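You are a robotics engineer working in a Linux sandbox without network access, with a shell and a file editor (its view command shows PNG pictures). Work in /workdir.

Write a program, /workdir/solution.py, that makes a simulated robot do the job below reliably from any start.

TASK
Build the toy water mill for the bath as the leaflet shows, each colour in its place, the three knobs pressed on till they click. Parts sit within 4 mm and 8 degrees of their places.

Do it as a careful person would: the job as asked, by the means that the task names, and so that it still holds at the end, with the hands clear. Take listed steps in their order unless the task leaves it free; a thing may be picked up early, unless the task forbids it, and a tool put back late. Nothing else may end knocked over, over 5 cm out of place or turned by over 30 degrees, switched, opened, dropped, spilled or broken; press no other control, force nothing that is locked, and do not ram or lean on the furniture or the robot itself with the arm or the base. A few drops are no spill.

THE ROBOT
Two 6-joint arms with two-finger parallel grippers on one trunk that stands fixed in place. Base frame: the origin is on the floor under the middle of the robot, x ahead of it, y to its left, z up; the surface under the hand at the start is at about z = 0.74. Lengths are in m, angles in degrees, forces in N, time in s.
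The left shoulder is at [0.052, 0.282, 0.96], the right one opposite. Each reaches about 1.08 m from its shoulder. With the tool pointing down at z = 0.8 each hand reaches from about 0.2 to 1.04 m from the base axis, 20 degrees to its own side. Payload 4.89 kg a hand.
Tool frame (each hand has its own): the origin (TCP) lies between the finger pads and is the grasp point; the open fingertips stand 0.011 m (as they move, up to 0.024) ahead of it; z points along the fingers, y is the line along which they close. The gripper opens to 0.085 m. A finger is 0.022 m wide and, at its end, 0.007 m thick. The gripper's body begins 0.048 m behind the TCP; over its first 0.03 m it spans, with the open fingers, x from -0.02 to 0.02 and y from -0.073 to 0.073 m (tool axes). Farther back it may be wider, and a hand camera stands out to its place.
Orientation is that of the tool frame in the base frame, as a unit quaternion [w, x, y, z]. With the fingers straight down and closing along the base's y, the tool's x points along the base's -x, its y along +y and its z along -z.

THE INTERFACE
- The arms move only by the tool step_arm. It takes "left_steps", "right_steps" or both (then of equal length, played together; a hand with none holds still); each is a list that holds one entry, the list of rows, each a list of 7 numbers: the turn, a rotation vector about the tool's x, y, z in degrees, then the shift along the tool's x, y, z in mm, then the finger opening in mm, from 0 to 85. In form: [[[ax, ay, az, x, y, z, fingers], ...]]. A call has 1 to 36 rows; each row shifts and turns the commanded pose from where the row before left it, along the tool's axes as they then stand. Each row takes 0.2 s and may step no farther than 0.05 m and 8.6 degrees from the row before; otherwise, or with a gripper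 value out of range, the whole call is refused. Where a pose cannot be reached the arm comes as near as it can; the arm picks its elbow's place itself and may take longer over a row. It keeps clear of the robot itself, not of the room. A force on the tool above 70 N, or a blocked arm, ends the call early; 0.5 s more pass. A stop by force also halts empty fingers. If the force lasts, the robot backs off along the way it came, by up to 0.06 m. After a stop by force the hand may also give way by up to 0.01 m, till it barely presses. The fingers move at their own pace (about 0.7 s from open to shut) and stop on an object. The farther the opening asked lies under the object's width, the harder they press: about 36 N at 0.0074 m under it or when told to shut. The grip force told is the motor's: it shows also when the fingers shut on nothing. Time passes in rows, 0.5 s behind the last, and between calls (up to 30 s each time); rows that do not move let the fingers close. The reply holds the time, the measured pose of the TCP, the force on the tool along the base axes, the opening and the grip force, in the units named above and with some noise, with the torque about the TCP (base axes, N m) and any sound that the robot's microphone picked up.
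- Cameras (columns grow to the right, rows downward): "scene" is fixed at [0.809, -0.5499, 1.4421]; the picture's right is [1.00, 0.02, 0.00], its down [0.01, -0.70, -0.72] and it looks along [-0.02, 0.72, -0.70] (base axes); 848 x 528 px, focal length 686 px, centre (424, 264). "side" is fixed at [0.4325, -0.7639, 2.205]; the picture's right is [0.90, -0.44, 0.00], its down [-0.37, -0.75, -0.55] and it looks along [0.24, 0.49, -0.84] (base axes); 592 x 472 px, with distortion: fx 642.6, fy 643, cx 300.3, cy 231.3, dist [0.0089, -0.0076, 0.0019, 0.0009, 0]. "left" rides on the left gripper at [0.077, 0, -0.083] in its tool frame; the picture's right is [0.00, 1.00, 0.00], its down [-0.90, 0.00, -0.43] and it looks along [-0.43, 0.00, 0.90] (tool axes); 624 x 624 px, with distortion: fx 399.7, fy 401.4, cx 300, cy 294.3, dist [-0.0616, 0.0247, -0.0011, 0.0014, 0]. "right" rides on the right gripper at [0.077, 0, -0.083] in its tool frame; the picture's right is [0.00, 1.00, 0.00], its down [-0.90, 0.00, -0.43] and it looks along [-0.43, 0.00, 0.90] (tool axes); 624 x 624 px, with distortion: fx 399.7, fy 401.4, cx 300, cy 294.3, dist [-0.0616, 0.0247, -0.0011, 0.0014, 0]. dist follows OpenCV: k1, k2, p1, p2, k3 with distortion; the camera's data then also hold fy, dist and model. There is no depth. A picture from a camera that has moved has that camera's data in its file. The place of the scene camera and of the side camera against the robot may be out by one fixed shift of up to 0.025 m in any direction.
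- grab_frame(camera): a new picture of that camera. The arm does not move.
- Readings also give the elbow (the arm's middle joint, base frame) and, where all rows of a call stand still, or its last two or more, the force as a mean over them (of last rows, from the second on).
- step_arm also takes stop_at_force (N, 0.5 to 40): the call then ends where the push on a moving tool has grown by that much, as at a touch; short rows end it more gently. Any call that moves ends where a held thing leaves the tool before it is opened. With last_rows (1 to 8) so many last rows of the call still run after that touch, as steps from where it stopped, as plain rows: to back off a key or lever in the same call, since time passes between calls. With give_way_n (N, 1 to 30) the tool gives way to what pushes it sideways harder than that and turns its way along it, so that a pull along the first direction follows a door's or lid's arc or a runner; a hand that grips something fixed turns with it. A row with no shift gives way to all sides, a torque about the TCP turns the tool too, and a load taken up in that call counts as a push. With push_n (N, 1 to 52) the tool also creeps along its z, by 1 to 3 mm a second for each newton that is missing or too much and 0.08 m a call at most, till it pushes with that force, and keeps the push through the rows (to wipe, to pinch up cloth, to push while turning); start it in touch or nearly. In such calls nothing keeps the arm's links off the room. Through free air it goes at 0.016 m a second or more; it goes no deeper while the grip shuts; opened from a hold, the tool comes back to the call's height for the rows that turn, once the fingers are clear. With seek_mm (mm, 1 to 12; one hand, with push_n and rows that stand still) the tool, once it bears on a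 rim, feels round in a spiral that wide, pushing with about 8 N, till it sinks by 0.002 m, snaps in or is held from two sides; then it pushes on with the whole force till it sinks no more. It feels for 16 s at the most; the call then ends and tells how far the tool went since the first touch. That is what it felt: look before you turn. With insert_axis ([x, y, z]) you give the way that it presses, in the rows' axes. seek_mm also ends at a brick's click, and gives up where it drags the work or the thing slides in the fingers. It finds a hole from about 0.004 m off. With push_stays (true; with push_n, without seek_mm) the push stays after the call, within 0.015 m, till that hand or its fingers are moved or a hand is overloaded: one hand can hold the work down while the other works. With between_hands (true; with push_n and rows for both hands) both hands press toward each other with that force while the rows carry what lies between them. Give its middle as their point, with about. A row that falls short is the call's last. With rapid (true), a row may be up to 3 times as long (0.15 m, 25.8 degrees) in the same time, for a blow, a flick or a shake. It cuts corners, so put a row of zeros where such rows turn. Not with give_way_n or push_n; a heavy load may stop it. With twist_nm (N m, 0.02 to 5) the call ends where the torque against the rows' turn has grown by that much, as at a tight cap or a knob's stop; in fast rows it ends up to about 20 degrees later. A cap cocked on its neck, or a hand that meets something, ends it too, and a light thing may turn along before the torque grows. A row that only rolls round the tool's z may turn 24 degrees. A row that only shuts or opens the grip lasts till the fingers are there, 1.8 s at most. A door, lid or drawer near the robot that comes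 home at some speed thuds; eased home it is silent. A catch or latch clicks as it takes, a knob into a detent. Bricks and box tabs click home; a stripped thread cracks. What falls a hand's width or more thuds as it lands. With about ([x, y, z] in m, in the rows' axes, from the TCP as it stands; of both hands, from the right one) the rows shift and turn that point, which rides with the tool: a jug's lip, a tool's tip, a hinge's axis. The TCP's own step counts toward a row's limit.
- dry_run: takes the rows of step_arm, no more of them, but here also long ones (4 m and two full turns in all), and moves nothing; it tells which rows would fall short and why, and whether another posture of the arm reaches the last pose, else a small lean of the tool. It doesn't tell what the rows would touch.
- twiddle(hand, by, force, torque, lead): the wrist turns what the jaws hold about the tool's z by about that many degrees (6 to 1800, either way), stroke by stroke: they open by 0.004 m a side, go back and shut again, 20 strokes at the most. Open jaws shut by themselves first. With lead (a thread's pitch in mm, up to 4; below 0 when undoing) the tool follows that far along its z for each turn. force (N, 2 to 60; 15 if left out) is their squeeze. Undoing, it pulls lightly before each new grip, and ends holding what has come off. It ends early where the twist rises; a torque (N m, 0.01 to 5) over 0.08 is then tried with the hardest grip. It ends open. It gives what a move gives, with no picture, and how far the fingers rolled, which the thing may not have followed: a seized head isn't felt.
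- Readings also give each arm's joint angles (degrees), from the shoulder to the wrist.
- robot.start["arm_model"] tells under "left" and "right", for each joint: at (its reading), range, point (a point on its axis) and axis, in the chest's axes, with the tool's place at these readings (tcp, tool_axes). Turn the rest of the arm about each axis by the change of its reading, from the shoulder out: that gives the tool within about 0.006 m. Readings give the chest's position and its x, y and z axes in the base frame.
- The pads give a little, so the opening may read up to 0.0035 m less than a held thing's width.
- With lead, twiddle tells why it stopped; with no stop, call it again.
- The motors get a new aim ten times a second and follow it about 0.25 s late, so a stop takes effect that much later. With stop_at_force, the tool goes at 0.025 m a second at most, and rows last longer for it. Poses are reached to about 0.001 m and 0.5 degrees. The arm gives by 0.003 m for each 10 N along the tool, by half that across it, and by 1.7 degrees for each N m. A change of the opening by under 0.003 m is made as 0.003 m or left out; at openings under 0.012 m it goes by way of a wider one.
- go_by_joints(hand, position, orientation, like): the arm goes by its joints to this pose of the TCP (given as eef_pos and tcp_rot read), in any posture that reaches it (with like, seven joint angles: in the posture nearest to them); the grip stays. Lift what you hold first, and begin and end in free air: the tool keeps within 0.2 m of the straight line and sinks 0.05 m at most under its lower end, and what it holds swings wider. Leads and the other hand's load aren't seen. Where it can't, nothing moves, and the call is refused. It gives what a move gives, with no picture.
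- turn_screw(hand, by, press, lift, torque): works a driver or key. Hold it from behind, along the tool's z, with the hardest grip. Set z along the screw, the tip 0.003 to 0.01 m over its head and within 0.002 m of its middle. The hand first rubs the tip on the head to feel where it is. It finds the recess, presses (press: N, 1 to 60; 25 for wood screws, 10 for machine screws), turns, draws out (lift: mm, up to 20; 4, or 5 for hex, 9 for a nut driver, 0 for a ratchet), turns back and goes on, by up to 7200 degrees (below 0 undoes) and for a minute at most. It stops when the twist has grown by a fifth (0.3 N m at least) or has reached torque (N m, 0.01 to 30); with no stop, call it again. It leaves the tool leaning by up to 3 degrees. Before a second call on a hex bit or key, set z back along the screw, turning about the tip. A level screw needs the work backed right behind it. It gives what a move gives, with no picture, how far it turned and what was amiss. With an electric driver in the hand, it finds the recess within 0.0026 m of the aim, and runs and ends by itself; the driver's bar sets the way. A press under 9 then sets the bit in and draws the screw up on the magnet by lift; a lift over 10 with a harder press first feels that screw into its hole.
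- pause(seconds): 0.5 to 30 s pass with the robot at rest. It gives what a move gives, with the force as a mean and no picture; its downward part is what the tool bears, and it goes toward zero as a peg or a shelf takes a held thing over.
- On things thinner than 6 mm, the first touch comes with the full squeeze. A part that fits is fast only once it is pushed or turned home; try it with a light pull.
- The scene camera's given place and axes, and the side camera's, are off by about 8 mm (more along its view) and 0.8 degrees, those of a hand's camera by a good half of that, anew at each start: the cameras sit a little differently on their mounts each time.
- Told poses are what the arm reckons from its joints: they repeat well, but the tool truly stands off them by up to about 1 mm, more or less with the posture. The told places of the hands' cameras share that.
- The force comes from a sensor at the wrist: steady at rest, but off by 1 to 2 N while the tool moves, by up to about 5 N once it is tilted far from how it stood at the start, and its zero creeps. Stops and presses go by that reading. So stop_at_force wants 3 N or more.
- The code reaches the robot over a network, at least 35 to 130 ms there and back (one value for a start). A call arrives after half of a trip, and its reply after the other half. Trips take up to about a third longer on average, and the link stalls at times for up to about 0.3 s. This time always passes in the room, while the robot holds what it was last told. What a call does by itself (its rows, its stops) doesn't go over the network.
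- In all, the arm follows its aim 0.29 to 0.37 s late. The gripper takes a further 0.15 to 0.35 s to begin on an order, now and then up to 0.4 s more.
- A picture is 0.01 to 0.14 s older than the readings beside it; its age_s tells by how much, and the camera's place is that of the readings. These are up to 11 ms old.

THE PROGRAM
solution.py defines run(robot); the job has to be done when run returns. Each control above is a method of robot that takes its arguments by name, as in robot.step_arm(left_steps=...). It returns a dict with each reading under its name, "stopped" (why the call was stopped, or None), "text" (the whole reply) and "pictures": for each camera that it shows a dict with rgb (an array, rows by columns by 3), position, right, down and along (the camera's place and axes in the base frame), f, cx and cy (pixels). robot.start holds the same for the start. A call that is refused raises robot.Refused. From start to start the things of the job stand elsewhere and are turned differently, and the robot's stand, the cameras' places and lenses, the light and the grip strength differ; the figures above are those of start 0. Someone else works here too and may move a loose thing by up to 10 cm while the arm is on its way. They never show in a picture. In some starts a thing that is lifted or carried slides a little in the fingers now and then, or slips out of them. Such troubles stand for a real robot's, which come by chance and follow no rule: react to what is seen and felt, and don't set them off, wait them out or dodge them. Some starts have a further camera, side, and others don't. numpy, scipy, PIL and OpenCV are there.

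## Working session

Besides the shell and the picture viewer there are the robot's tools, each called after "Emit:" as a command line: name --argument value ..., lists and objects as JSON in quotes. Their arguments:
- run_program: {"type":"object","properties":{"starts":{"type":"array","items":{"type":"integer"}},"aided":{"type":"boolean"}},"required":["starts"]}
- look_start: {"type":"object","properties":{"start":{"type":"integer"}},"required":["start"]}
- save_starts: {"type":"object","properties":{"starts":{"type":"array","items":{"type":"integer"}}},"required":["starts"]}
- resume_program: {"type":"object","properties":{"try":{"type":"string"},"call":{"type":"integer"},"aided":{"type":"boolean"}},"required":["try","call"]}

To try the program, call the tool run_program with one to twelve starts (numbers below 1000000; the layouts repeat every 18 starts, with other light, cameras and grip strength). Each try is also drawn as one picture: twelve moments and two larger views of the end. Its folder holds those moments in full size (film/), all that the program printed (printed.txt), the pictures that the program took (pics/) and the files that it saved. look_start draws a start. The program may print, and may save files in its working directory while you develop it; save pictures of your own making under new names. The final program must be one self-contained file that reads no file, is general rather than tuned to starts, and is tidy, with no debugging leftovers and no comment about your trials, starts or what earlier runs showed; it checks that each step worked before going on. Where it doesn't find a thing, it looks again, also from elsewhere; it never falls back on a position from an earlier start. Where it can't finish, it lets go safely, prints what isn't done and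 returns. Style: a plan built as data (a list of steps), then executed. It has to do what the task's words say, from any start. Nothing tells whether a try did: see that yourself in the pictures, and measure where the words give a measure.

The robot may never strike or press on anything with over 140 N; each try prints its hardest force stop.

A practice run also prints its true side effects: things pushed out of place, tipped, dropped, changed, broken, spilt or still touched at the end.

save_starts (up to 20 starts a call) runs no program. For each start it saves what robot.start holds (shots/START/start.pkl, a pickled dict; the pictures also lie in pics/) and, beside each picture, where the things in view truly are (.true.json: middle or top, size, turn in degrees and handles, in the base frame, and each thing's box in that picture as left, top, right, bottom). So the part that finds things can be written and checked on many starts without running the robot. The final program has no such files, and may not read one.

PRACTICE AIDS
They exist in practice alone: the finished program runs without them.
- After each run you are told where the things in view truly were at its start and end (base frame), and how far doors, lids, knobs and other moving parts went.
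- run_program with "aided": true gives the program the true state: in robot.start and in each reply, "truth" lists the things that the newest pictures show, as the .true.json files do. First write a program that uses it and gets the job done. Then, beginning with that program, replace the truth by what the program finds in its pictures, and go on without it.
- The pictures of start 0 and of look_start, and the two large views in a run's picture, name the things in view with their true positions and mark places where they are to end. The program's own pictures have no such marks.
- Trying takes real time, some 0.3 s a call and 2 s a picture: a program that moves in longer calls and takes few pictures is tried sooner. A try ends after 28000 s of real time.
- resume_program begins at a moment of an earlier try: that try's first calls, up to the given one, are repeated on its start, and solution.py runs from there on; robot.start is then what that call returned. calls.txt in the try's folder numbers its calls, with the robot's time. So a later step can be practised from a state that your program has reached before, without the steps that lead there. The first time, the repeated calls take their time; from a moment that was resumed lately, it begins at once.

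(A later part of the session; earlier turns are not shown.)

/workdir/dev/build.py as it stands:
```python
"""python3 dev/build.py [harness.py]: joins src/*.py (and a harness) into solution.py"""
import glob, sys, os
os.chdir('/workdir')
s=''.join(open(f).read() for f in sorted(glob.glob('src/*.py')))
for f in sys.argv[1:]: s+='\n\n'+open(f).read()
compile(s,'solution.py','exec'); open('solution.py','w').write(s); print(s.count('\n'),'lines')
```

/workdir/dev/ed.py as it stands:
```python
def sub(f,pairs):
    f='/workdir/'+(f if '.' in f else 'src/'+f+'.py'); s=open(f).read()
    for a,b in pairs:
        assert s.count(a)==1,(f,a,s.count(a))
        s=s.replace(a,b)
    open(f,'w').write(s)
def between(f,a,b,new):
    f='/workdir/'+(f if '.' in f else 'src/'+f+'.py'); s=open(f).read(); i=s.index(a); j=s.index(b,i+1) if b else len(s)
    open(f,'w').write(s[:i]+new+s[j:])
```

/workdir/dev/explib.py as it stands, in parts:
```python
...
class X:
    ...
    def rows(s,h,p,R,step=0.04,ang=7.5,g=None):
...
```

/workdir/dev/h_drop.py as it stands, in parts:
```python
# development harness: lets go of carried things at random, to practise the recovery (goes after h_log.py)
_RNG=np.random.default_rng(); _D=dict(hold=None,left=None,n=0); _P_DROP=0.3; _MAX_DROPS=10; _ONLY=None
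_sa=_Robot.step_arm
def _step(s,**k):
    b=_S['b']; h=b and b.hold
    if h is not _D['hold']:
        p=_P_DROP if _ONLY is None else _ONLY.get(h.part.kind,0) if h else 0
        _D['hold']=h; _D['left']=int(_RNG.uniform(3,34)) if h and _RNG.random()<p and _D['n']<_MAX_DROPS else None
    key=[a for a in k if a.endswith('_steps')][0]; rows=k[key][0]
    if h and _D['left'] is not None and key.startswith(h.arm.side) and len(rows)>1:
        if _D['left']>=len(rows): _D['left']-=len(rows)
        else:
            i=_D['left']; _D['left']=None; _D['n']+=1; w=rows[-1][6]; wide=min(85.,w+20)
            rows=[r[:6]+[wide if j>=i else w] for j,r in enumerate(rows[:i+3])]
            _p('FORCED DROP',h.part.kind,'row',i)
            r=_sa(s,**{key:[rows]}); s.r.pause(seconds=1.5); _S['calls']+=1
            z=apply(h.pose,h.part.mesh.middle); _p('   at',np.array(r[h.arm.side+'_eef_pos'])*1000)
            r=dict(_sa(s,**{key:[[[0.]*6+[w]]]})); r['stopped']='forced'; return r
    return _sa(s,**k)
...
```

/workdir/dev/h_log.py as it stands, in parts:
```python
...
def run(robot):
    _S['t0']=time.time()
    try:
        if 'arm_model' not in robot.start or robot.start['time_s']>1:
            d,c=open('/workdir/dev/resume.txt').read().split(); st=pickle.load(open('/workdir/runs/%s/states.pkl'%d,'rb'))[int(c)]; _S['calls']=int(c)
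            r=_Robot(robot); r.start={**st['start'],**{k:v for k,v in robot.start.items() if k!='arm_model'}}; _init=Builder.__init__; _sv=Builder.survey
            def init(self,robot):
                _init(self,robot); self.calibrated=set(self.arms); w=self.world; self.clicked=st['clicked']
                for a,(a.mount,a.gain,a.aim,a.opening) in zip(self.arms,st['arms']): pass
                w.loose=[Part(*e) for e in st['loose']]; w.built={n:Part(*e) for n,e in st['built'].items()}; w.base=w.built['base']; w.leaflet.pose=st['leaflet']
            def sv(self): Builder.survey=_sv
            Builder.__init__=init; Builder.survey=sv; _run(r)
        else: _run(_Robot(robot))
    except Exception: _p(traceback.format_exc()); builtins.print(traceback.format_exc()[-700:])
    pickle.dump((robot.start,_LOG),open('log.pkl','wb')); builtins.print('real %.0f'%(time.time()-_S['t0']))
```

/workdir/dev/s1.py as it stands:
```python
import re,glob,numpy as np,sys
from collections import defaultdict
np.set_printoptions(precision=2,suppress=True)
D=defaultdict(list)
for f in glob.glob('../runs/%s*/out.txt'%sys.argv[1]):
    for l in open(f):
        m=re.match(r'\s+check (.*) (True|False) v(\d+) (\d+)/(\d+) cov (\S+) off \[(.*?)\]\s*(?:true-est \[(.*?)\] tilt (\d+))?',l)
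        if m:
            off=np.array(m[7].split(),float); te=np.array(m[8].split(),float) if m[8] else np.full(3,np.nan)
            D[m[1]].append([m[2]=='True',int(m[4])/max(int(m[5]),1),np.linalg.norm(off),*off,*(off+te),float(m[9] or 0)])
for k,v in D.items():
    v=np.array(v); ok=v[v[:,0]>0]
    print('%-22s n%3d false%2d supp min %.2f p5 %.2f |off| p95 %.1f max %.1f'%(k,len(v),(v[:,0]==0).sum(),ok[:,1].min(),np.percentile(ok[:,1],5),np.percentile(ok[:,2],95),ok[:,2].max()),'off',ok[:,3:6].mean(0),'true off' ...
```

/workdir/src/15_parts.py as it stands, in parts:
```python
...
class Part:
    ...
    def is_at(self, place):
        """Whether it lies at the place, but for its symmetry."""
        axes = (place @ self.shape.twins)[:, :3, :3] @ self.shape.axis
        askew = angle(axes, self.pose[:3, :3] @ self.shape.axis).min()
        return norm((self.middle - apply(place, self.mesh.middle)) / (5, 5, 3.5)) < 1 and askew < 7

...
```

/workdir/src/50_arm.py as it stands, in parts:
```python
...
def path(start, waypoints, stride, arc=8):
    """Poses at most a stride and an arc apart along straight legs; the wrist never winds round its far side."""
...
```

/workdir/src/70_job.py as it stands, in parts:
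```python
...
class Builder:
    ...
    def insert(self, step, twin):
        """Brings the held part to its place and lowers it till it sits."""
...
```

Emit:
run_program --starts '[18,19,21,24,29,34]' --aided true

```text
start 18: the program ran to its end; ended at 762 s after 338 calls; force stops 0; side effects: none; picture: runs/015_start18/film.png
truly, at the start (base frame, m): water mill base middle [0.853, 0.146, 0.768], turned -90.0 degrees; orange mill pillar middle [0.851, 0.35, 0.789], turned -66.0 degrees; green mill pillar middle [0.94, -0.03, 0.786], turned -74.0 degrees; orange mill pillar middle [0.953, 0.3, 0.789], turned -78.0 degrees; green mill pillar middle [0.884, -0.067, 0.786], turned -88.0 degrees; purple mill pillar middle [0.932, 0.388, 0.794], turned -98.0 degrees; red paddle wheel middle [0.799, 0.481, 0.766], turned -112.0 degrees; yellow paddle wheel middle [0.665, 0.347, 0.766], turned -59.0 degrees; pink paddle wheel middle [0.93, -0.156, 0.766], turned -97.0 degrees; long mill bridge middle [0.664, 0.147, 0.765], turned -79.0 degrees; short mill bridge middle [0.675, -0.113, 0.744], turned -89.0 degrees; mill spinner middle [0.752, -0.044, 0.747], turned -77.0 degrees; small mill funnel middle [0.769, -0.127, 0.758], turned -69.0 degrees; large mill funnel middle [0.78, 0.344, 0.762], turned -96.0 degrees; mill sieve middle [0.691, 0.439, 0.753], turned -93.0 degrees; toy buoy middle [0.75, 0.068, 0.763], turned -80.0 degrees
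truly, at the end (base frame, m): water mill base middle [0.853, 0.146, 0.768], turned -90.0 degrees; orange mill pillar middle [0.852, 0.246, 0.803], turned -128.0 degrees; green mill pillar middle [0.852, 0.246, 0.882], turned -16.0 degrees; orange mill pillar middle [0.853, 0.146, 0.803], turned -155.0 degrees; green mill pillar middle [0.853, 0.146, 0.882], turned -116.0 degrees; purple mill pillar middle [0.854, 0.047, 0.808], turned -150.0 degrees; red paddle wheel middle [0.853, 0.197, 0.788], turned -90.0 degrees; yellow paddle wheel middle [0.853, 0.097, 0.788], turned -90.0 degrees; pink paddle wheel middle [0.853, 0.196, 0.87], turned -90.0 degrees; long mill bridge middle [0.853, 0.147, 0.853], turned -90.0 degrees; short mill bridge middle [0.853, 0.196, 0.914], turned -89.0 degrees; mill spinner middle [0.854, 0.046, 0.843], turned -90.0 degrees; small mill funnel middle [0.853, 0.096, 0.846], turned -101.0 degrees; large mill funnel middle [0.853, 0.195, 0.932], turned -156.0 degrees; mill sieve middle [0.853, 0.195, 0.957], turned -113.0 degrees; toy buoy middle [0.809, 0.058, 0.778], turned -63.0 degrees
The water mill is built.
real 775

start 19: the program ran to its end; ended at 845 s after 358 calls; force stops 0; side effects: none; picture: runs/015_start19/film.png
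truly, at the start (base frame, m): water mill base middle [0.884, 0.16, 0.768], turned -89.0 degrees; orange mill pillar middle [0.873, 0.326, 0.789], turned -97.0 degrees; green mill pillar middle [0.935, -0.021, 0.786], turned -117.0 degrees; orange mill pillar middle [0.99, 0.356, 0.789], turned -73.0 degrees; green mill pillar middle [0.83, -0.038, 0.786], turned -103.0 degrees; purple mill pillar middle [0.888, 0.442, 0.794], turned -60.0 degrees; red paddle wheel middle [0.786, 0.461, 0.766], turned -85.0 degrees; yellow paddle wheel middle [0.653, 0.339, 0.766], turned -100.0 degrees; pink paddle wheel middle [0.917, -0.095, 0.766], turned -108.0 degrees; long mill bridge middle [0.665, 0.158, 0.765], turned -83.0 degrees; short mill bridge middle [0.681, -0.072, 0.744], turned -105.0 degrees; mill spinner middle [0.767, -0.03, 0.747], turned -91.0 degrees; small mill funnel middle [0.824, -0.15, 0.758], turned -73.0 degrees; large mill funnel middle [0.787, 0.352, 0.762], turned -70.0 degrees; mill sieve middle [0.652, 0.439, 0.753], turned -56.0 degrees; toy buoy middle [0.787, 0.053, 0.763], turned -96.0 degrees
truly, at the end (base frame, m): water mill base middle [0.884, 0.161, 0.768], turned -89.0 degrees; orange mill pillar middle [0.882, 0.261, 0.803], turned -147.0 degrees; green mill pillar middle [0.881, 0.261, 0.882], turned -113.0 degrees; orange mill pillar middle [0.884, 0.162, 0.803], turned -151.0 degrees; green mill pillar middle [0.883, 0.162, 0.882], turned -138.0 degrees; purple mill pillar middle [0.885, 0.061, 0.808], turned -142.0 degrees; red paddle wheel middle [0.883, 0.211, 0.788], turned -89.0 degrees; yellow paddle wheel middle [0.885, 0.111, 0.788], turned -89.0 degrees; pink paddle wheel middle [0.884, 0.211, 0.87], turned -89.0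 degrees; long mill bridge middle [0.884, 0.161, 0.853], turned -89.0 degrees; short mill bridge middle [0.882, 0.212, 0.914], turned -89.0 degrees; mill spinner middle [0.885, 0.061, 0.843], turned -89.0 degrees; small mill funnel middle [0.886, 0.112, 0.846], turned -104.0 degrees; large mill funnel middle [0.882, 0.212, 0.932], turned -137.0 degrees; mill sieve middle [0.882, 0.212, 0.957], turned -69.0 degrees; toy buoy middle [0.841, 0.072, 0.778], turned -59.0 degrees
Trouble: the yellow wheel slipped out of the fingers
The water mill is built.
real 848

start 21: the program ran to its end; ended at 747 s after 334 calls; force stops 0; side effects: none; picture: runs/015_start21/film.png
truly, at the start (base frame, m): water mill base middle [0.894, 0.134, 0.768], turned -91.0 degrees; orange mill pillar middle [0.837, 0.352, 0.789], turned -87.0 degrees; green mill pillar middle [0.928, -0.047, 0.786], turned -98.0 degrees; orange mill pillar middle [0.901, 0.303, 0.789], turned -92.0 degrees; green mill pillar middle [0.875, -0.054, 0.786], turned -88.0 degrees; purple mill pillar middle [0.965, 0.375, 0.794], turned -89.0 degrees; red paddle wheel middle [0.873, 0.455, 0.766], turned -110.0 degrees; yellow paddle wheel middle [0.657, 0.324, 0.766], turned -76.0 degrees; pink paddle wheel middle [0.985, -0.144, 0.766], turned -90.0 degrees; long mill bridge middle [0.669, 0.141, 0.765], turned -76.0 degrees; short mill bridge middle [0.677, -0.127, 0.744], turned -102.0 degrees; mill spinner middle [0.815, -0.052, 0.747], turned -90.0 degrees; small mill funnel middle [0.785, -0.131, 0.758], turned -113.0 degrees; large mill funnel middle [0.776, 0.305, 0.762], turned -76.0 degrees; mill sieve middle [0.788, 0.456, 0.753], turned -111.0 degrees; toy buoy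 middle [0.766, 0.023, 0.763], turned -84.0 degrees
truly, at the end (base frame, m): water mill base middle [0.893, 0.134, 0.768], turned -91.0 degrees; orange mill pillar middle [0.893, 0.134, 0.803], turned -139.0 degrees; green mill pillar middle [0.896, 0.234, 0.882], turned -88.0 degrees; orange mill pillar middle [0.896, 0.234, 0.803], turned -149.0 degrees; green mill pillar middle [0.893, 0.135, 0.882], turned -148.0 degrees; purple mill pillar middle [0.891, 0.034, 0.808], turned -152.0 degrees; red paddle wheel middle [0.894, 0.185, 0.788], turned -91.0 degrees; yellow paddle wheel middle [0.892, 0.084, 0.788], turned -92.0 degrees; pink paddle wheel middle [0.895, 0.184, 0.87], turned -92.0 degrees; long mill bridge middle [0.894, 0.134, 0.853], turned -92.0 degrees; short mill bridge middle [0.894, 0.185, 0.914], turned -91.0 degrees; mill spinner middle [0.89, 0.034, 0.843], turned -91.0 degrees; small mill funnel middle [0.892, 0.084, 0.846], turned -143.0 degrees; large mill funnel middle [0.894, 0.185, 0.932], turned -141.0 degrees; mill sieve middle [0.893, 0.185, 0.957], turned -131.0 degrees; toy buoy middle [0.847, 0.047, 0.778], turned -46.0 degrees
The water mill is built.
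real 781

start 24: the program ran to its end; ended at 873 s after 387 calls; force stops 0; side effects: none; picture: runs/015_start24/film.png
truly, at the start (base frame, m): water mill base middle [0.86, 0.144, 0.768], turned -89.0 degrees; orange mill pillar middle [0.881, 0.341, 0.789], turned -93.0 degrees; green mill pillar middle [0.996, -0.042, 0.786], turned -112.0 degrees; orange mill pillar middle [1.016, 0.32, 0.789], turned -107.0 degrees; green mill pillar middle [0.908, -0.066, 0.786], turned -63.0 degrees; purple mill pillar middle [0.903, 0.405, 0.794], turned -95.0 degrees; red paddle wheel middle [0.924, 0.477, 0.766], turned -106.0 degrees; yellow paddle wheel middle [0.695, 0.345, 0.766], turned -88.0 degrees; pink paddle wheel middle [0.937, -0.136, 0.766], turned -66.0 degrees; long mill bridge middle [0.691, 0.165, 0.765], turned -95.0 degrees; short mill bridge middle [0.663, -0.051, 0.744], turned -101.0 degrees; mill spinner middle [0.758, -0.051, 0.747], turned -82.0 degrees; small mill funnel middle [0.799, -0.142, 0.758], turned -121.0 degrees; large mill funnel middle [0.79, 0.377, 0.762], turned -91.0 degrees; mill sieve middle [0.698, 0.45, 0.753], turned -68.0 degrees; toy buoy middle [0.858, -0.039, 0.763], turned -88.0 degrees
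truly, at the end (base frame, m): water mill base middle [0.86, 0.143, 0.768], turned -89.0 degrees; orange mill pillar middle [0.858, 0.244, 0.803], turned 172.0 degrees; green mill pillar middle [0.86, 0.143, 0.882], turned -89.0 degrees; orange mill pillar middle [0.86, 0.144, 0.803], turned -166.0 degrees; green mill pillar middle [0.858, 0.244, 0.882], turned 13.0 degrees; purple mill pillar middle [0.861, 0.043, 0.808], turned -179.0 degrees; red paddle wheel middle [0.86, 0.194, 0.788], turned 91.0 degrees; yellow paddle wheel middle [0.86, 0.093, 0.788], turned -89.0 degrees; pink paddle wheel middle [0.859, 0.194, 0.87], turned -90.0 degrees; long mill bridge middle [0.86, 0.144, 0.853], turned -89.0 degrees; short mill bridge middle [0.86, 0.194, 0.914], turned -89.0 degrees; mill spinner middle [0.861, 0.044, 0.843], turned -89.0 degrees; small mill funnel middle [0.861, 0.094, 0.846], turned -154.0 degrees; large mill funnel middle [0.86, 0.194, 0.932], turned -151.0 degrees; mill sieve middle [0.86, 0.194, 0.957], turned -77.0 degrees; toy buoy middle [0.817, 0.055, 0.778], turned -79.0 degrees
Trouble: the spinner isn't between the fingers
Trouble: the sieve slipped out of the fingers
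The water mill is built.
real 845

start 29: the program ran to its end; ended at 803 s after 364 calls; force stops 0; side effects: none; picture: runs/015_start29/film.png
truly, at the start (base frame, m): water mill base middle [0.887, 0.154, 0.768], turned -96.0 degrees; orange mill pillar middle [0.764, 0.284, 0.789], turned -95.0 degrees; green mill pillar middle [0.995, 0.054, 0.786], turned -74.0 degrees; orange mill pillar middle [0.942, 0.352, 0.789], turned -93.0 degrees; green mill pillar middle [0.901, -0.024, 0.786], turned -84.0 degrees; purple mill pillar middle [0.924, 0.395, 0.794], turned -54.0 degrees; red paddle wheel middle [0.805, 0.472, 0.766], turned -87.0 degrees; yellow paddle wheel middle [0.677, 0.349, 0.766], turned -81.0 degrees; pink paddle wheel middle [0.927, -0.171, 0.766], turned -65.0 degrees; long mill bridge middle [0.695, 0.166, 0.765], turned -90.0 degrees; short mill bridge middle [0.656, -0.066, 0.744], turned -99.0 degrees; mill spinner middle [0.758, -0.026, 0.747], turned -84.0 degrees; small mill funnel middle [0.812, -0.148, 0.758], turned -120.0 degrees; large mill funnel middle [0.808, 0.38, 0.762], turned -99.0 degrees; mill sieve middle [0.718, 0.49, 0.753], turned -93.0 degrees; toy buoy middle [0.758, 0.039, 0.763], turned -80.0 degrees
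truly, at the end (base frame, m): water mill base middle [0.886, 0.154, 0.768], turned -96.0 degrees; orange mill pillar middle [0.886, 0.154, 0.803], turned -164.0 degrees; green mill pillar middle [0.897, 0.253, 0.882], turned -108.0 degrees; orange mill pillar middle [0.897, 0.253, 0.803], turned 3.0 degrees; green mill pillar middle [0.886, 0.154, 0.882], turned -95.0 degrees; purple mill pillar middle [0.876, 0.055, 0.808], turned -130.0 degrees; red paddle wheel middle [0.89, 0.203, 0.788], turned -96.0 degrees; yellow paddle wheel middle [0.88, 0.104, 0.788], turned -96.0 degrees; pink paddle wheel middle [0.892, 0.204, 0.87], turned -96.0 degrees; long mill bridge middle [0.886, 0.154, 0.853], turned -96.0 degrees; short mill bridge middle [0.892, 0.204, 0.914], turned 84.0 degrees; mill spinner middle [0.876, 0.055, 0.843], turned -96.0 degrees; small mill funnel middle [0.881, 0.104, 0.846], turned -157.0 degrees; large mill funnel middle [0.892, 0.204, 0.932], turned -170.0 degrees; mill sieve middle [0.891, 0.205, 0.957], turned -122.0 degrees; toy buoy middle [0.833, 0.071, 0.778], turned -15.0 degrees
Trouble: the white knob isn't between the fingers
The water mill is built.
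real 817

start 34: the program ran to its end; ended at 772 s after 336 calls; force stops 0; side effects: none; picture: runs/015_start34/film.png
truly, at the start (base frame, m): water mill base middle [0.899, 0.157, 0.768], turned -84.0 degrees; orange mill pillar middle [0.852, 0.341, 0.789], turned -126.0 degrees; green mill pillar middle [0.928, -0.018, 0.786], turned -118.0 degrees; orange mill pillar middle [0.92, 0.332, 0.789], turned -95.0 degrees; green mill pillar middle [0.855, -0.028, 0.786], turned -99.0 degrees; purple mill pillar middle [0.945, 0.383, 0.794], turned -59.0 degrees; red paddle wheel middle [0.807, 0.438, 0.766], turned -78.0 degrees; yellow paddle wheel middle [0.678, 0.336, 0.766], turned -78.0 degrees; pink paddle wheel middle [0.983, -0.158, 0.766], turned -112.0 degrees; long mill bridge middle [0.65, 0.127, 0.765], turned -87.0 degrees; short mill bridge middle [0.67, -0.095, 0.744], turned -89.0 degrees; mill spinner middle [0.758, -0.048, 0.747], turned -89.0 degrees; small mill funnel middle [0.818, -0.126, 0.758], turned -123.0 degrees; large mill funnel middle [0.766, 0.349, 0.762], turned -106.0 degrees; mill sieve middle [0.675, 0.446, 0.753], turned -111.0 degrees; toy buoy middle [0.772, 0.073, 0.763], turned -88.0 degrees
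truly, at the end (base frame, m): water mill base middle [0.898, 0.157, 0.768], turned -84.0 degrees; orange mill pillar middle [0.898, 0.157, 0.803], turned 180.0 degrees; green mill pillar middle [0.889, 0.257, 0.882], turned 163.0 degrees; orange mill pillar middle [0.889, 0.257, 0.803], turned -161.0 degrees; green mill pillar middle [0.898, 0.158, 0.882], turned -133.0 degrees; purple mill pillar middle [0.908, 0.058, 0.808], turned -122.0 degrees; red paddle wheel middle [0.893, 0.206, 0.788], turned -84.0 degrees; yellow paddle wheel middle [0.903, 0.108, 0.788], turned -84.0 degrees; pink paddle wheel middle [0.894, 0.206, 0.87], turned -85.0 degrees; long mill bridge middle [0.899, 0.157, 0.853], turned -84.0 degrees; short mill bridge middle [0.893, 0.207, 0.914], turned -84.0 degrees; mill spinner middle [0.908, 0.057, 0.843], turned -84.0 degrees; small mill funnel middle [0.903, 0.106, 0.846], turned -138.0 degrees; large mill funnel middle [0.894, 0.207, 0.932], turned -161.0 degrees; mill sieve middle [0.894, 0.208, 0.957], turned -134.0 degrees; toy buoy middle [0.863, 0.065, 0.778], turned -105.0 degrees
The water mill is built.
real 784
```

```bash
cd /workdir; python3 dev/summ.py 015; cd dev; python3 s1.py 015 2>&1 | grep -v "Warn\|print\|nanvar" | cut -c1-120
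```

```text
015_start18 rwhe:0.0 ywhe:0.0 buo:0.1 lopil:-0.2 mopil:0.0 ppil:-0.6 lbri:-0.1 [put] pwhe:0.1 spi:0.0 sfun:0.5 rkno:1.9 <snap> lgpil:0.2 mgpil:0.3 sbri:0.5 lwkno:1.4 <snap> mwkno:1.7 <snap> lfun:0.3 sie:0.6
015_start19 rwhe:0.4 ywhe 
   !Trouble: the yellow wheel slipped out of the fingers
   buo:0.4 lopil:0.5 mopil:0.2 ppil:-0.2 lbri:0.0 [put] pwhe:0.2 spi:-0.1 sfun:0.5 rkno:2.4 <snap> lgpil:-0.4 mgpil:0.3 sbri:0.4 lwkno:1.8 <snap> mwkno:1.9 <snap> lfun:0.0 sie:0.5
015_start21 rwhe:-0.1 ywhe:0.0 buo:0.3 lopil:0.0 mopil:-0.6 ppil:-0.4 lbri:-0.3 [put] pwhe:0.1 spi:-0.2 sfun:0.4 rkno:2.1 <snap> lgpil:0.1 mgpil:0.5 sbri:0.4 lwkno:1.7 <snap> mwkno:1.6 <snap> lfun:0.0 sie:0.4
015_start24 rwhe:0.1 ywhe:0.4 buo:-0.3 lopil:0.3 mopil:0.0 ppil:0.0 lbri:0.1 pwhe:0.2 
   !Trouble: the spinner isn't between the fingers
   spi:-0.2 sfun:0.3 rkno:2.3 <snap> lgpil:0.1 mgpil:-0.5 sbri:0.3 lwkno:2.0 <snap> mwkno:1.6 <snap> lfun:0.4 sie 
   !Trouble: the sieve slipped out of the fingers
   sie:0.6
015_start29 rwhe:-0.1 ywhe:0.2 buo:0.2 lopil:0.4 mopil:0.8 ppil:-0.1 lbri:0.2 [put] pwhe:0.4 spi:0.1 sfun:-1.1 rkno:2.2 <snap> lgpil:0.7 mgpil:-0.2 sbri:0.1 
   !Trouble: the white knob isn't between the fingers
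   lwkno:1.6 <snap> mwkno:1.5 <snap> lfun:0.1 sie:0.5
015_start34 rwhe:-0.6 ywhe:-0.5 buo:0.0 lopil:-1.0 mopil:-0.9 ppil:-1.0 lbri:-1.2 [put] pwhe:-0.5 spi:-0.7 sfun:-0.7 rkno:1.6 <snap> lgpil:-0.8 mgpil:-0.7 sbri:-1.0 lwkno:1.3 <snap> mwkno:1.5 <snap> lfun:-0.8 sie:0.1
red wheel              n 16 false 0 supp min 0.79 p5 0.79 |off| p95 3.5 max 3.6 off [ 0.27 -0.16 -0.12] true off [ 0.4  
yellow wheel           n 14 false 0 supp min 0.87 p5 0.89 |off| p95 2.4 max 2.5 off [-0.1  -0.31  0.02] true off [-0.21 
buoy                   n 15 false 0 supp min 0.92 p5 0.93 |off| p95 2.3 max 2.3 off [ 0.09 -0.28  0.  ] true off [ 0.26 
left orange pillar     n 15 false 0 supp min 0.85 p5 0.86 |off| p95 1.1 max 1.2 off [-0.24  0.03  0.17] true off [ 0.21 
middle orange pillar   n 15 false 0 supp min 0.89 p5 0.90 |off| p95 1.6 max 1.9 off [-0.03  0.15  0.08] true off [0.15 0
purple pillar          n 15 false 0 supp min 0.77 p5 0.83 |off| p95 2.1 max 2.2 off [0.07 0.03 0.07] true off [0.28 0.05
long bridge            n 15 false 0 supp min 0.90 p5 0.90 |off| p95 1.6 max 1.6 off [ 0.69  0.12 -0.22] true off [0.42 0
pink wheel             n 15 false 0 supp min 0.87 p5 0.88 |off| p95 1.7 max 2.2 off [-0.07 -0.04 -0.03] true off [-0.1  
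spinner                n 14 false 0 supp min 0.75 p5 0.82 |off| p95 1.4 max 1.5 off [0.19 0.04 0.09] true off [ 0.08 -0.
small funnel           n 14 false 0 supp min 0.72 p5 0.82 |off| p95 1.8 max 2.3 off [ 0.06 -0.01 -0.21] true off [-0.14 
red knob               n 14 false 0 supp min 0.82 p5 0.85 |off| p95 2.0 max 2.2 off [ 0.45 -0.2   1.13] true off [nan na
left green pillar      n 14 false 0 supp min 0.84 p5 0.84 |off| p95 1.4 max 1.7 off [ 0.22 -0.13  0.04] true off [ 0.48 
middle green pillar    n 14 false 0 supp min 0.89 p5 0.89 |off| p95 1.2 max 1.5 off [0.4  0.04 0.03] true off [ 0.23 -0.
short bridge           n 14 false 0 supp min 0.87 p5 0.89 |off| p95 1.0 max 1.1 off [0.16 0.09 0.07] true off [0.11 0.35
left white knob        n 13 false 0 supp min 0.81 p5 0.81 |off| p95 1.7 max 1.7 off [ 0.27 -0.03  0.9 ] true off [nan na
middle white knob      n 13 false 0 supp min 0.75 p5 0.76 |off| p95 1.8 max 2.1 off [ 0.4  -0.03  0.89] true off [nan na
large funnel           n 13 false 0 supp min 0.80 p5 0.85 |off| p95 0.9 max 0.9 off [0.04 0.21 0.23] true off [0.03 0.06
sieve                  n 12 false 0 supp min 0.00 p5 0.00 |off| p95 1.1 max 1.2 off [-0.2   0.12  0.08] true off [-0.16 
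```

View /workdir/runs/015_start24/film.png

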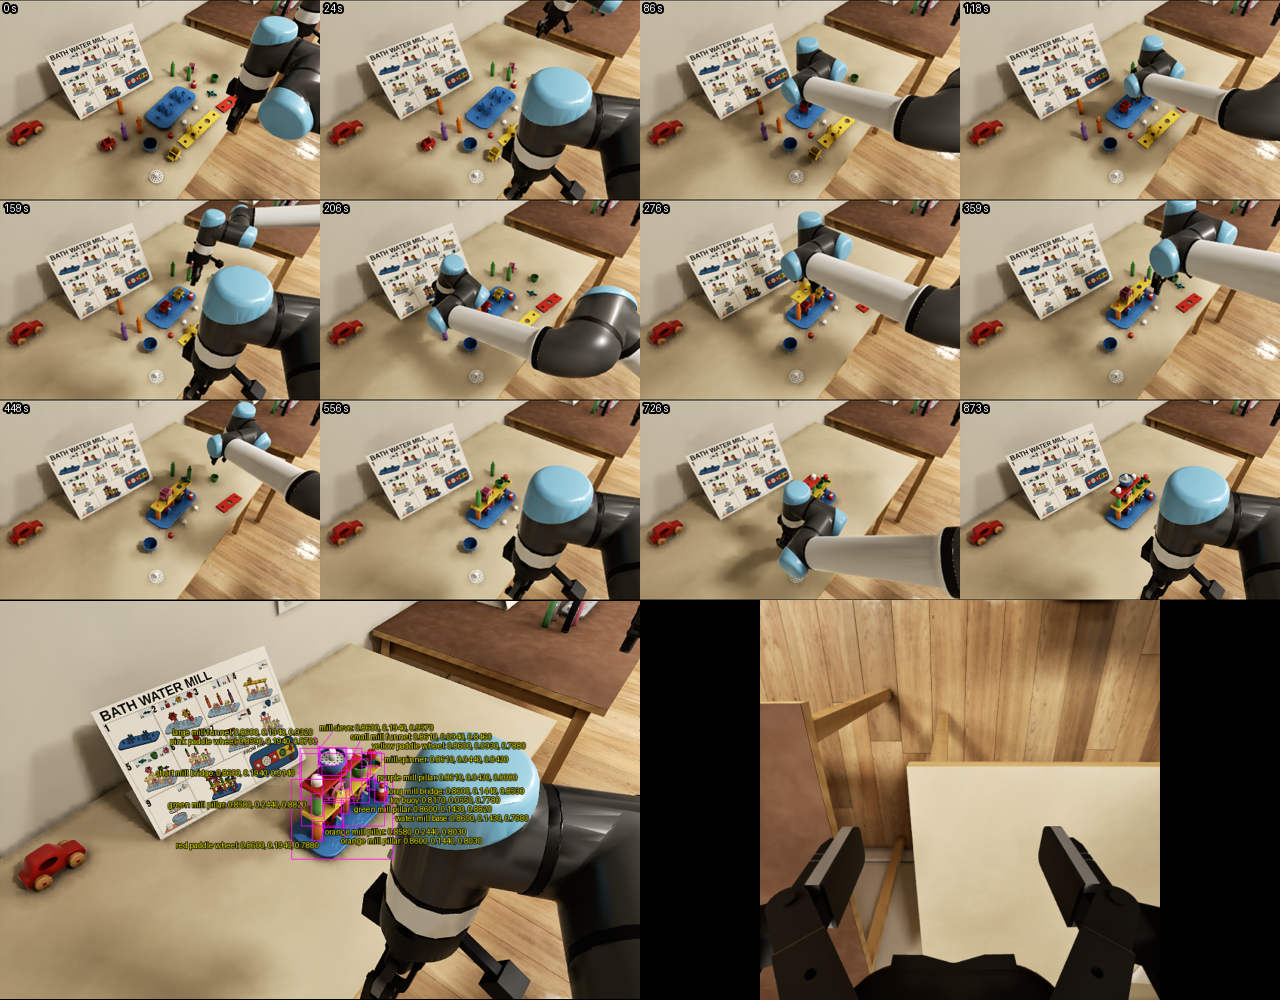

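```bash
cd /workdir/runs; grep -H "check red wheel" 015_*/out.txt | cut -c1-150; for s in 24 29; do grep -B6 -A1 "isn't between" 015_start$s/out.txt | cut -c1-170; done; grep -h -B8 "slipped" 015_start19/out.txt 015_start24/out.txt | cut -c1-200
```

```text
015_start18/out.txt:    check red wheel True v1 85/85 cov 0.84 off [0.24 0.19 0.69] true-est [ 0.24 -0.62 -0.74] tilt 0 yaw -89.0
015_start18/out.txt:    check red wheel True v3 17/18 cov 0.71 off [-0.12  0.04  0.05] true-est [ 0.7   0.2  -0.01] tilt 9 yaw -90.0
015_start19/out.txt:    check red wheel True v1 88/88 cov 0.85 off [-0.   -0.3   0.93] true-est [ 0.17 -0.2  -0.99] tilt 9 yaw -89.0
015_start19/out.txt:    check red wheel True v7 119/128 cov 0.85 off [ 0.44 -0.32 -0.47] true-est [ 0.01 -0.33  0.59] tilt 9 yaw -89.0
015_start19/out.txt:    check red wheel True v3 25/26 cov 0.77 off [ 0.64 -0.58  0.65] true-est [ 0.39  0.18 -0.6 ] tilt 9 yaw -89.0
015_start21/out.txt:    check red wheel True v1 83/84 cov 0.86 off [-0.46  0.62  0.82] true-est [ 0.17 -0.49 -0.83] tilt 4 yaw -91.0
015_start21/out.txt:    check red wheel True v3 31/32 cov 0.81 off [ 0.44  0.58 -0.38] true-est [-0.06  0.51  0.4 ] tilt 9 yaw -91.0
015_start24/out.txt:    check red wheel True v1 77/79 cov 0.86 off [ 0.86 -0.03  0.45] true-est [-0.44  0.06 -0.48] tilt 1 yaw 91.0
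015_start24/out.txt:    check red wheel True v7 48/61 cov 0.72 off [ 2.35  0.3  -2.44] true-est [-1.52  0.22  2.61] tilt 9 yaw 91.0
015_start24/out.txt:    check red wheel True v7 53/67 cov 0.74 off [ 2.34  0.03 -2.76] true-est [-1.29  0.32  2.92] tilt 9 yaw 91.0
015_start24/out.txt:    check red wheel True v3 15/16 cov 0.76 off [ 0.41 -0.62  0.67] true-est [ 1.28  1.34 -0.67] tilt 9 yaw 91.0
015_start29/out.txt:    check red wheel True v1 88/89 cov 0.85 off [-0.97 -0.11  0.51] true-est [ 0.4  -0.15 -0.53] tilt 4 yaw -96.0
015_start29/out.txt:    check red wheel True v7 72/84 cov 0.76 off [-1.12 -1.02  0.26] true-est [-0.05  0.47 -0.26] tilt 9 yaw -96.0
015_start29/out.txt:    check red wheel True v3 25/25 cov 0.82 off [-0.26 -0.49  0.02] true-est [-0.62 -0.07  0.03] tilt 9 yaw -96.0
015_start34/out.txt:    check red wheel True v1 88/89 cov 0.86 off [-0.28 -0.26 -0.03] true-est [ 0.48 -0.44  0.17] tilt 0 yaw -84.0
015_start34/out.txt:    check red wheel True v3 37/37 cov 0.81 off [-0.23 -0.61 -0.95] true-est [ 0.23 -1.44  1.08] tilt 5 yaw -84.0
  #144 LOOK left pic 47
    fit spinner v1 92/101 cov 0.67 at [758.5 -50.9 747. ] d [ 0.73  1.44  0.04 -0.   -0.01 -0.17] true-est [-0.52 -0.1  -0.04] tilt 0 yaw -82.0
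  #145 t353 l n7 6 [756.9 -50.8 765.3] F [-0.08, 0.33, 0.42] w 63.5  g-p [-0.8 -0.4 -0.1]
  #146 LOOK left pic 48
    OFF spinner 73 [0.754, -0.124, 0.747] 0 -83.0
    fit spinner v1 0/95 cov 0.00 at [758.5 -50.9 747. ] d [0. 0. 0. 0. 0. 0.] true-est [ -4.52 -73.1    0.  ] tilt 0 yaw -83.0
PRINT Trouble: the spinner isn't between the fingers
SURVEY  real 307
  #253 t567 l n20  [752.1 193.8 878.5] F [0.32, -0.38, -0.02] w 34.0  g-p [-0.4 -0.3  0.3]
  #254 LOOK left pic 81
    fit white knob v1 48/48 cov 0.81 at [754.5 193.1 750.4] d [ 0.62 -0.03  0.01 -0.   -0.   -0.26] 
  #255 t572 l n7 6 [752.3 193.5 767.4] F [-0.01, -0.74, 0.13] w 34.0  g-p [ 0.  -0.  -0.3]
  #256 LOOK left pic 82
    fit white knob v1 0/60 cov 0.01 at [754.5 193.1 750.4] d [0. 0. 0. 0. 0. 0.] 
PRINT Trouble: the white knob isn't between the fingers
SURVEY  real 546
  #47 LOOK left pic 17
    held yellow wheel 111/117 d [-0.19 -0.05 -0.03 -0.18  0.11 -0.  ] true-est [-0.32  0.   -0.12] tilt 0 yaw -89.0
    fit base v1 188/188 cov 0.96 at [883.7 160.8 768. ] d [-0.07  0.3  -0.01 -0.01 -0.01 -0.01] true-est [ 0.31 -0.8   0.01] tilt 0 yaw -89.0
  #48 t146 l n4 6 [883.4 110.7 836.5] F [0.11, 0.13, 0.4] w 57.6  g-p [-0.2  0.1  0.1]
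  #49 LOOK left pic 18
    held yellow wheel 100/117 d [ 0.   -0.   -0.03 -0.    0.07  0.01] true-est [-0.78  0.27 -0.4 ] tilt 0 yaw -89.0
    fit base v1 177/178 cov 0.97 at [883.8 160.5 768.1] d [ 0.16 -0.32  0.05 -0.01 -0.01  0.02] true-est [ 0.15 -0.48 -0.05] tilt 0 yaw -89.0
  #50 t148 l n4  [883.2 111.  830.4] F [0.15, 0.16, 0.43] w 50.8 stopped in row 4 (left hand): the held thing left the tool; the commanded pose is now the measured one g-p [ 0.2 -0.5  0.3]
PRINT Trouble: the yellow wheel slipped out of the fingers
--
    fit sieve v1 51/51 cov 0.97 at [697.8 449.8 753. ] d [ 0.39  0.1   0.02 -0.   -0.    2.72] true-est [ 0.17  0.18 -0.02] tilt 0 yaw -68.0
  #337 t751 l n6 6 [697.4 449.4 776.7] F [-0.06, -0.32, 0.38] w 25.9  g-p [ 0.4  0.4 -0.2]
  #338 LOOK left pic 108
    fit sieve v1 43/54 cov 0.85 at [698.7 449.7 752.9] d [ 0.9  -0.12 -0.09  0.01 -0.01  0.2 ] true-est [-0.72  0.3   0.09] tilt 0 yaw -68.0
  #339 t753 l n1  [697.5 449.4 776.7] F [-0.1, -0.31, 0.41] w 14.0 
INSERT  real 744
  #340 t755 l n9  [697.2 449.6 799. ] F [0.14, -0.37, -0.35] w 14.0  g-p [ 0.6  0.2 -0.1]
  #341 t756 l n22  [748.5 367.5 802.1] F [0.2, -0.4, 0.1] w 6.8 stopped in row 5 (left hand): the held thing left the tool; the commanded pose is now the measured one g-p [ 110.  -173.6  209.2]
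PRINT Trouble: the sieve slipped out of the fingers
```

```bash
cd /workdir; python3 - <<'E'
import sys; sys.path.insert(0,'/workdir/dev')
from ed import *
sub('15_parts',[('(5, 5, 3.5)','(5, 5, 4)')])
sub('dev/h_drop.py',[("_ONLY=None","_ONLY={'red knob':0.6,'white knob':0.5,'short bridge':0.5,'long bridge':0.5,'sieve':0.3,'large funnel':0.3}"),("uniform(3,34)","uniform(4,40)"),("wide=min(85.,w+20)","wide=min(85.,w+24)"),("rows=[r[:6]+[wide if j>=i else w] for j,r in enumerate(rows[:i+3])]","rows=[r[:6]+[wide if j>=i else w] for j,r in enumerate(rows[:i+3])]; _D['kinds']=_D.get('kinds',[])+[h.part.kind]"),
("if h and _RNG.random()<p and _D['n']<_MAX_DROPS","if h and _RNG.random()<p and _D['n']<_MAX_DROPS and _D.get('kinds',[]).count(h.part.kind)<(3 if 'white' in h.part.kind else 2)")])
E
python3 dev/build.py dev/h_log.py dev/h_drop.py
```

```text
2206 lines
```

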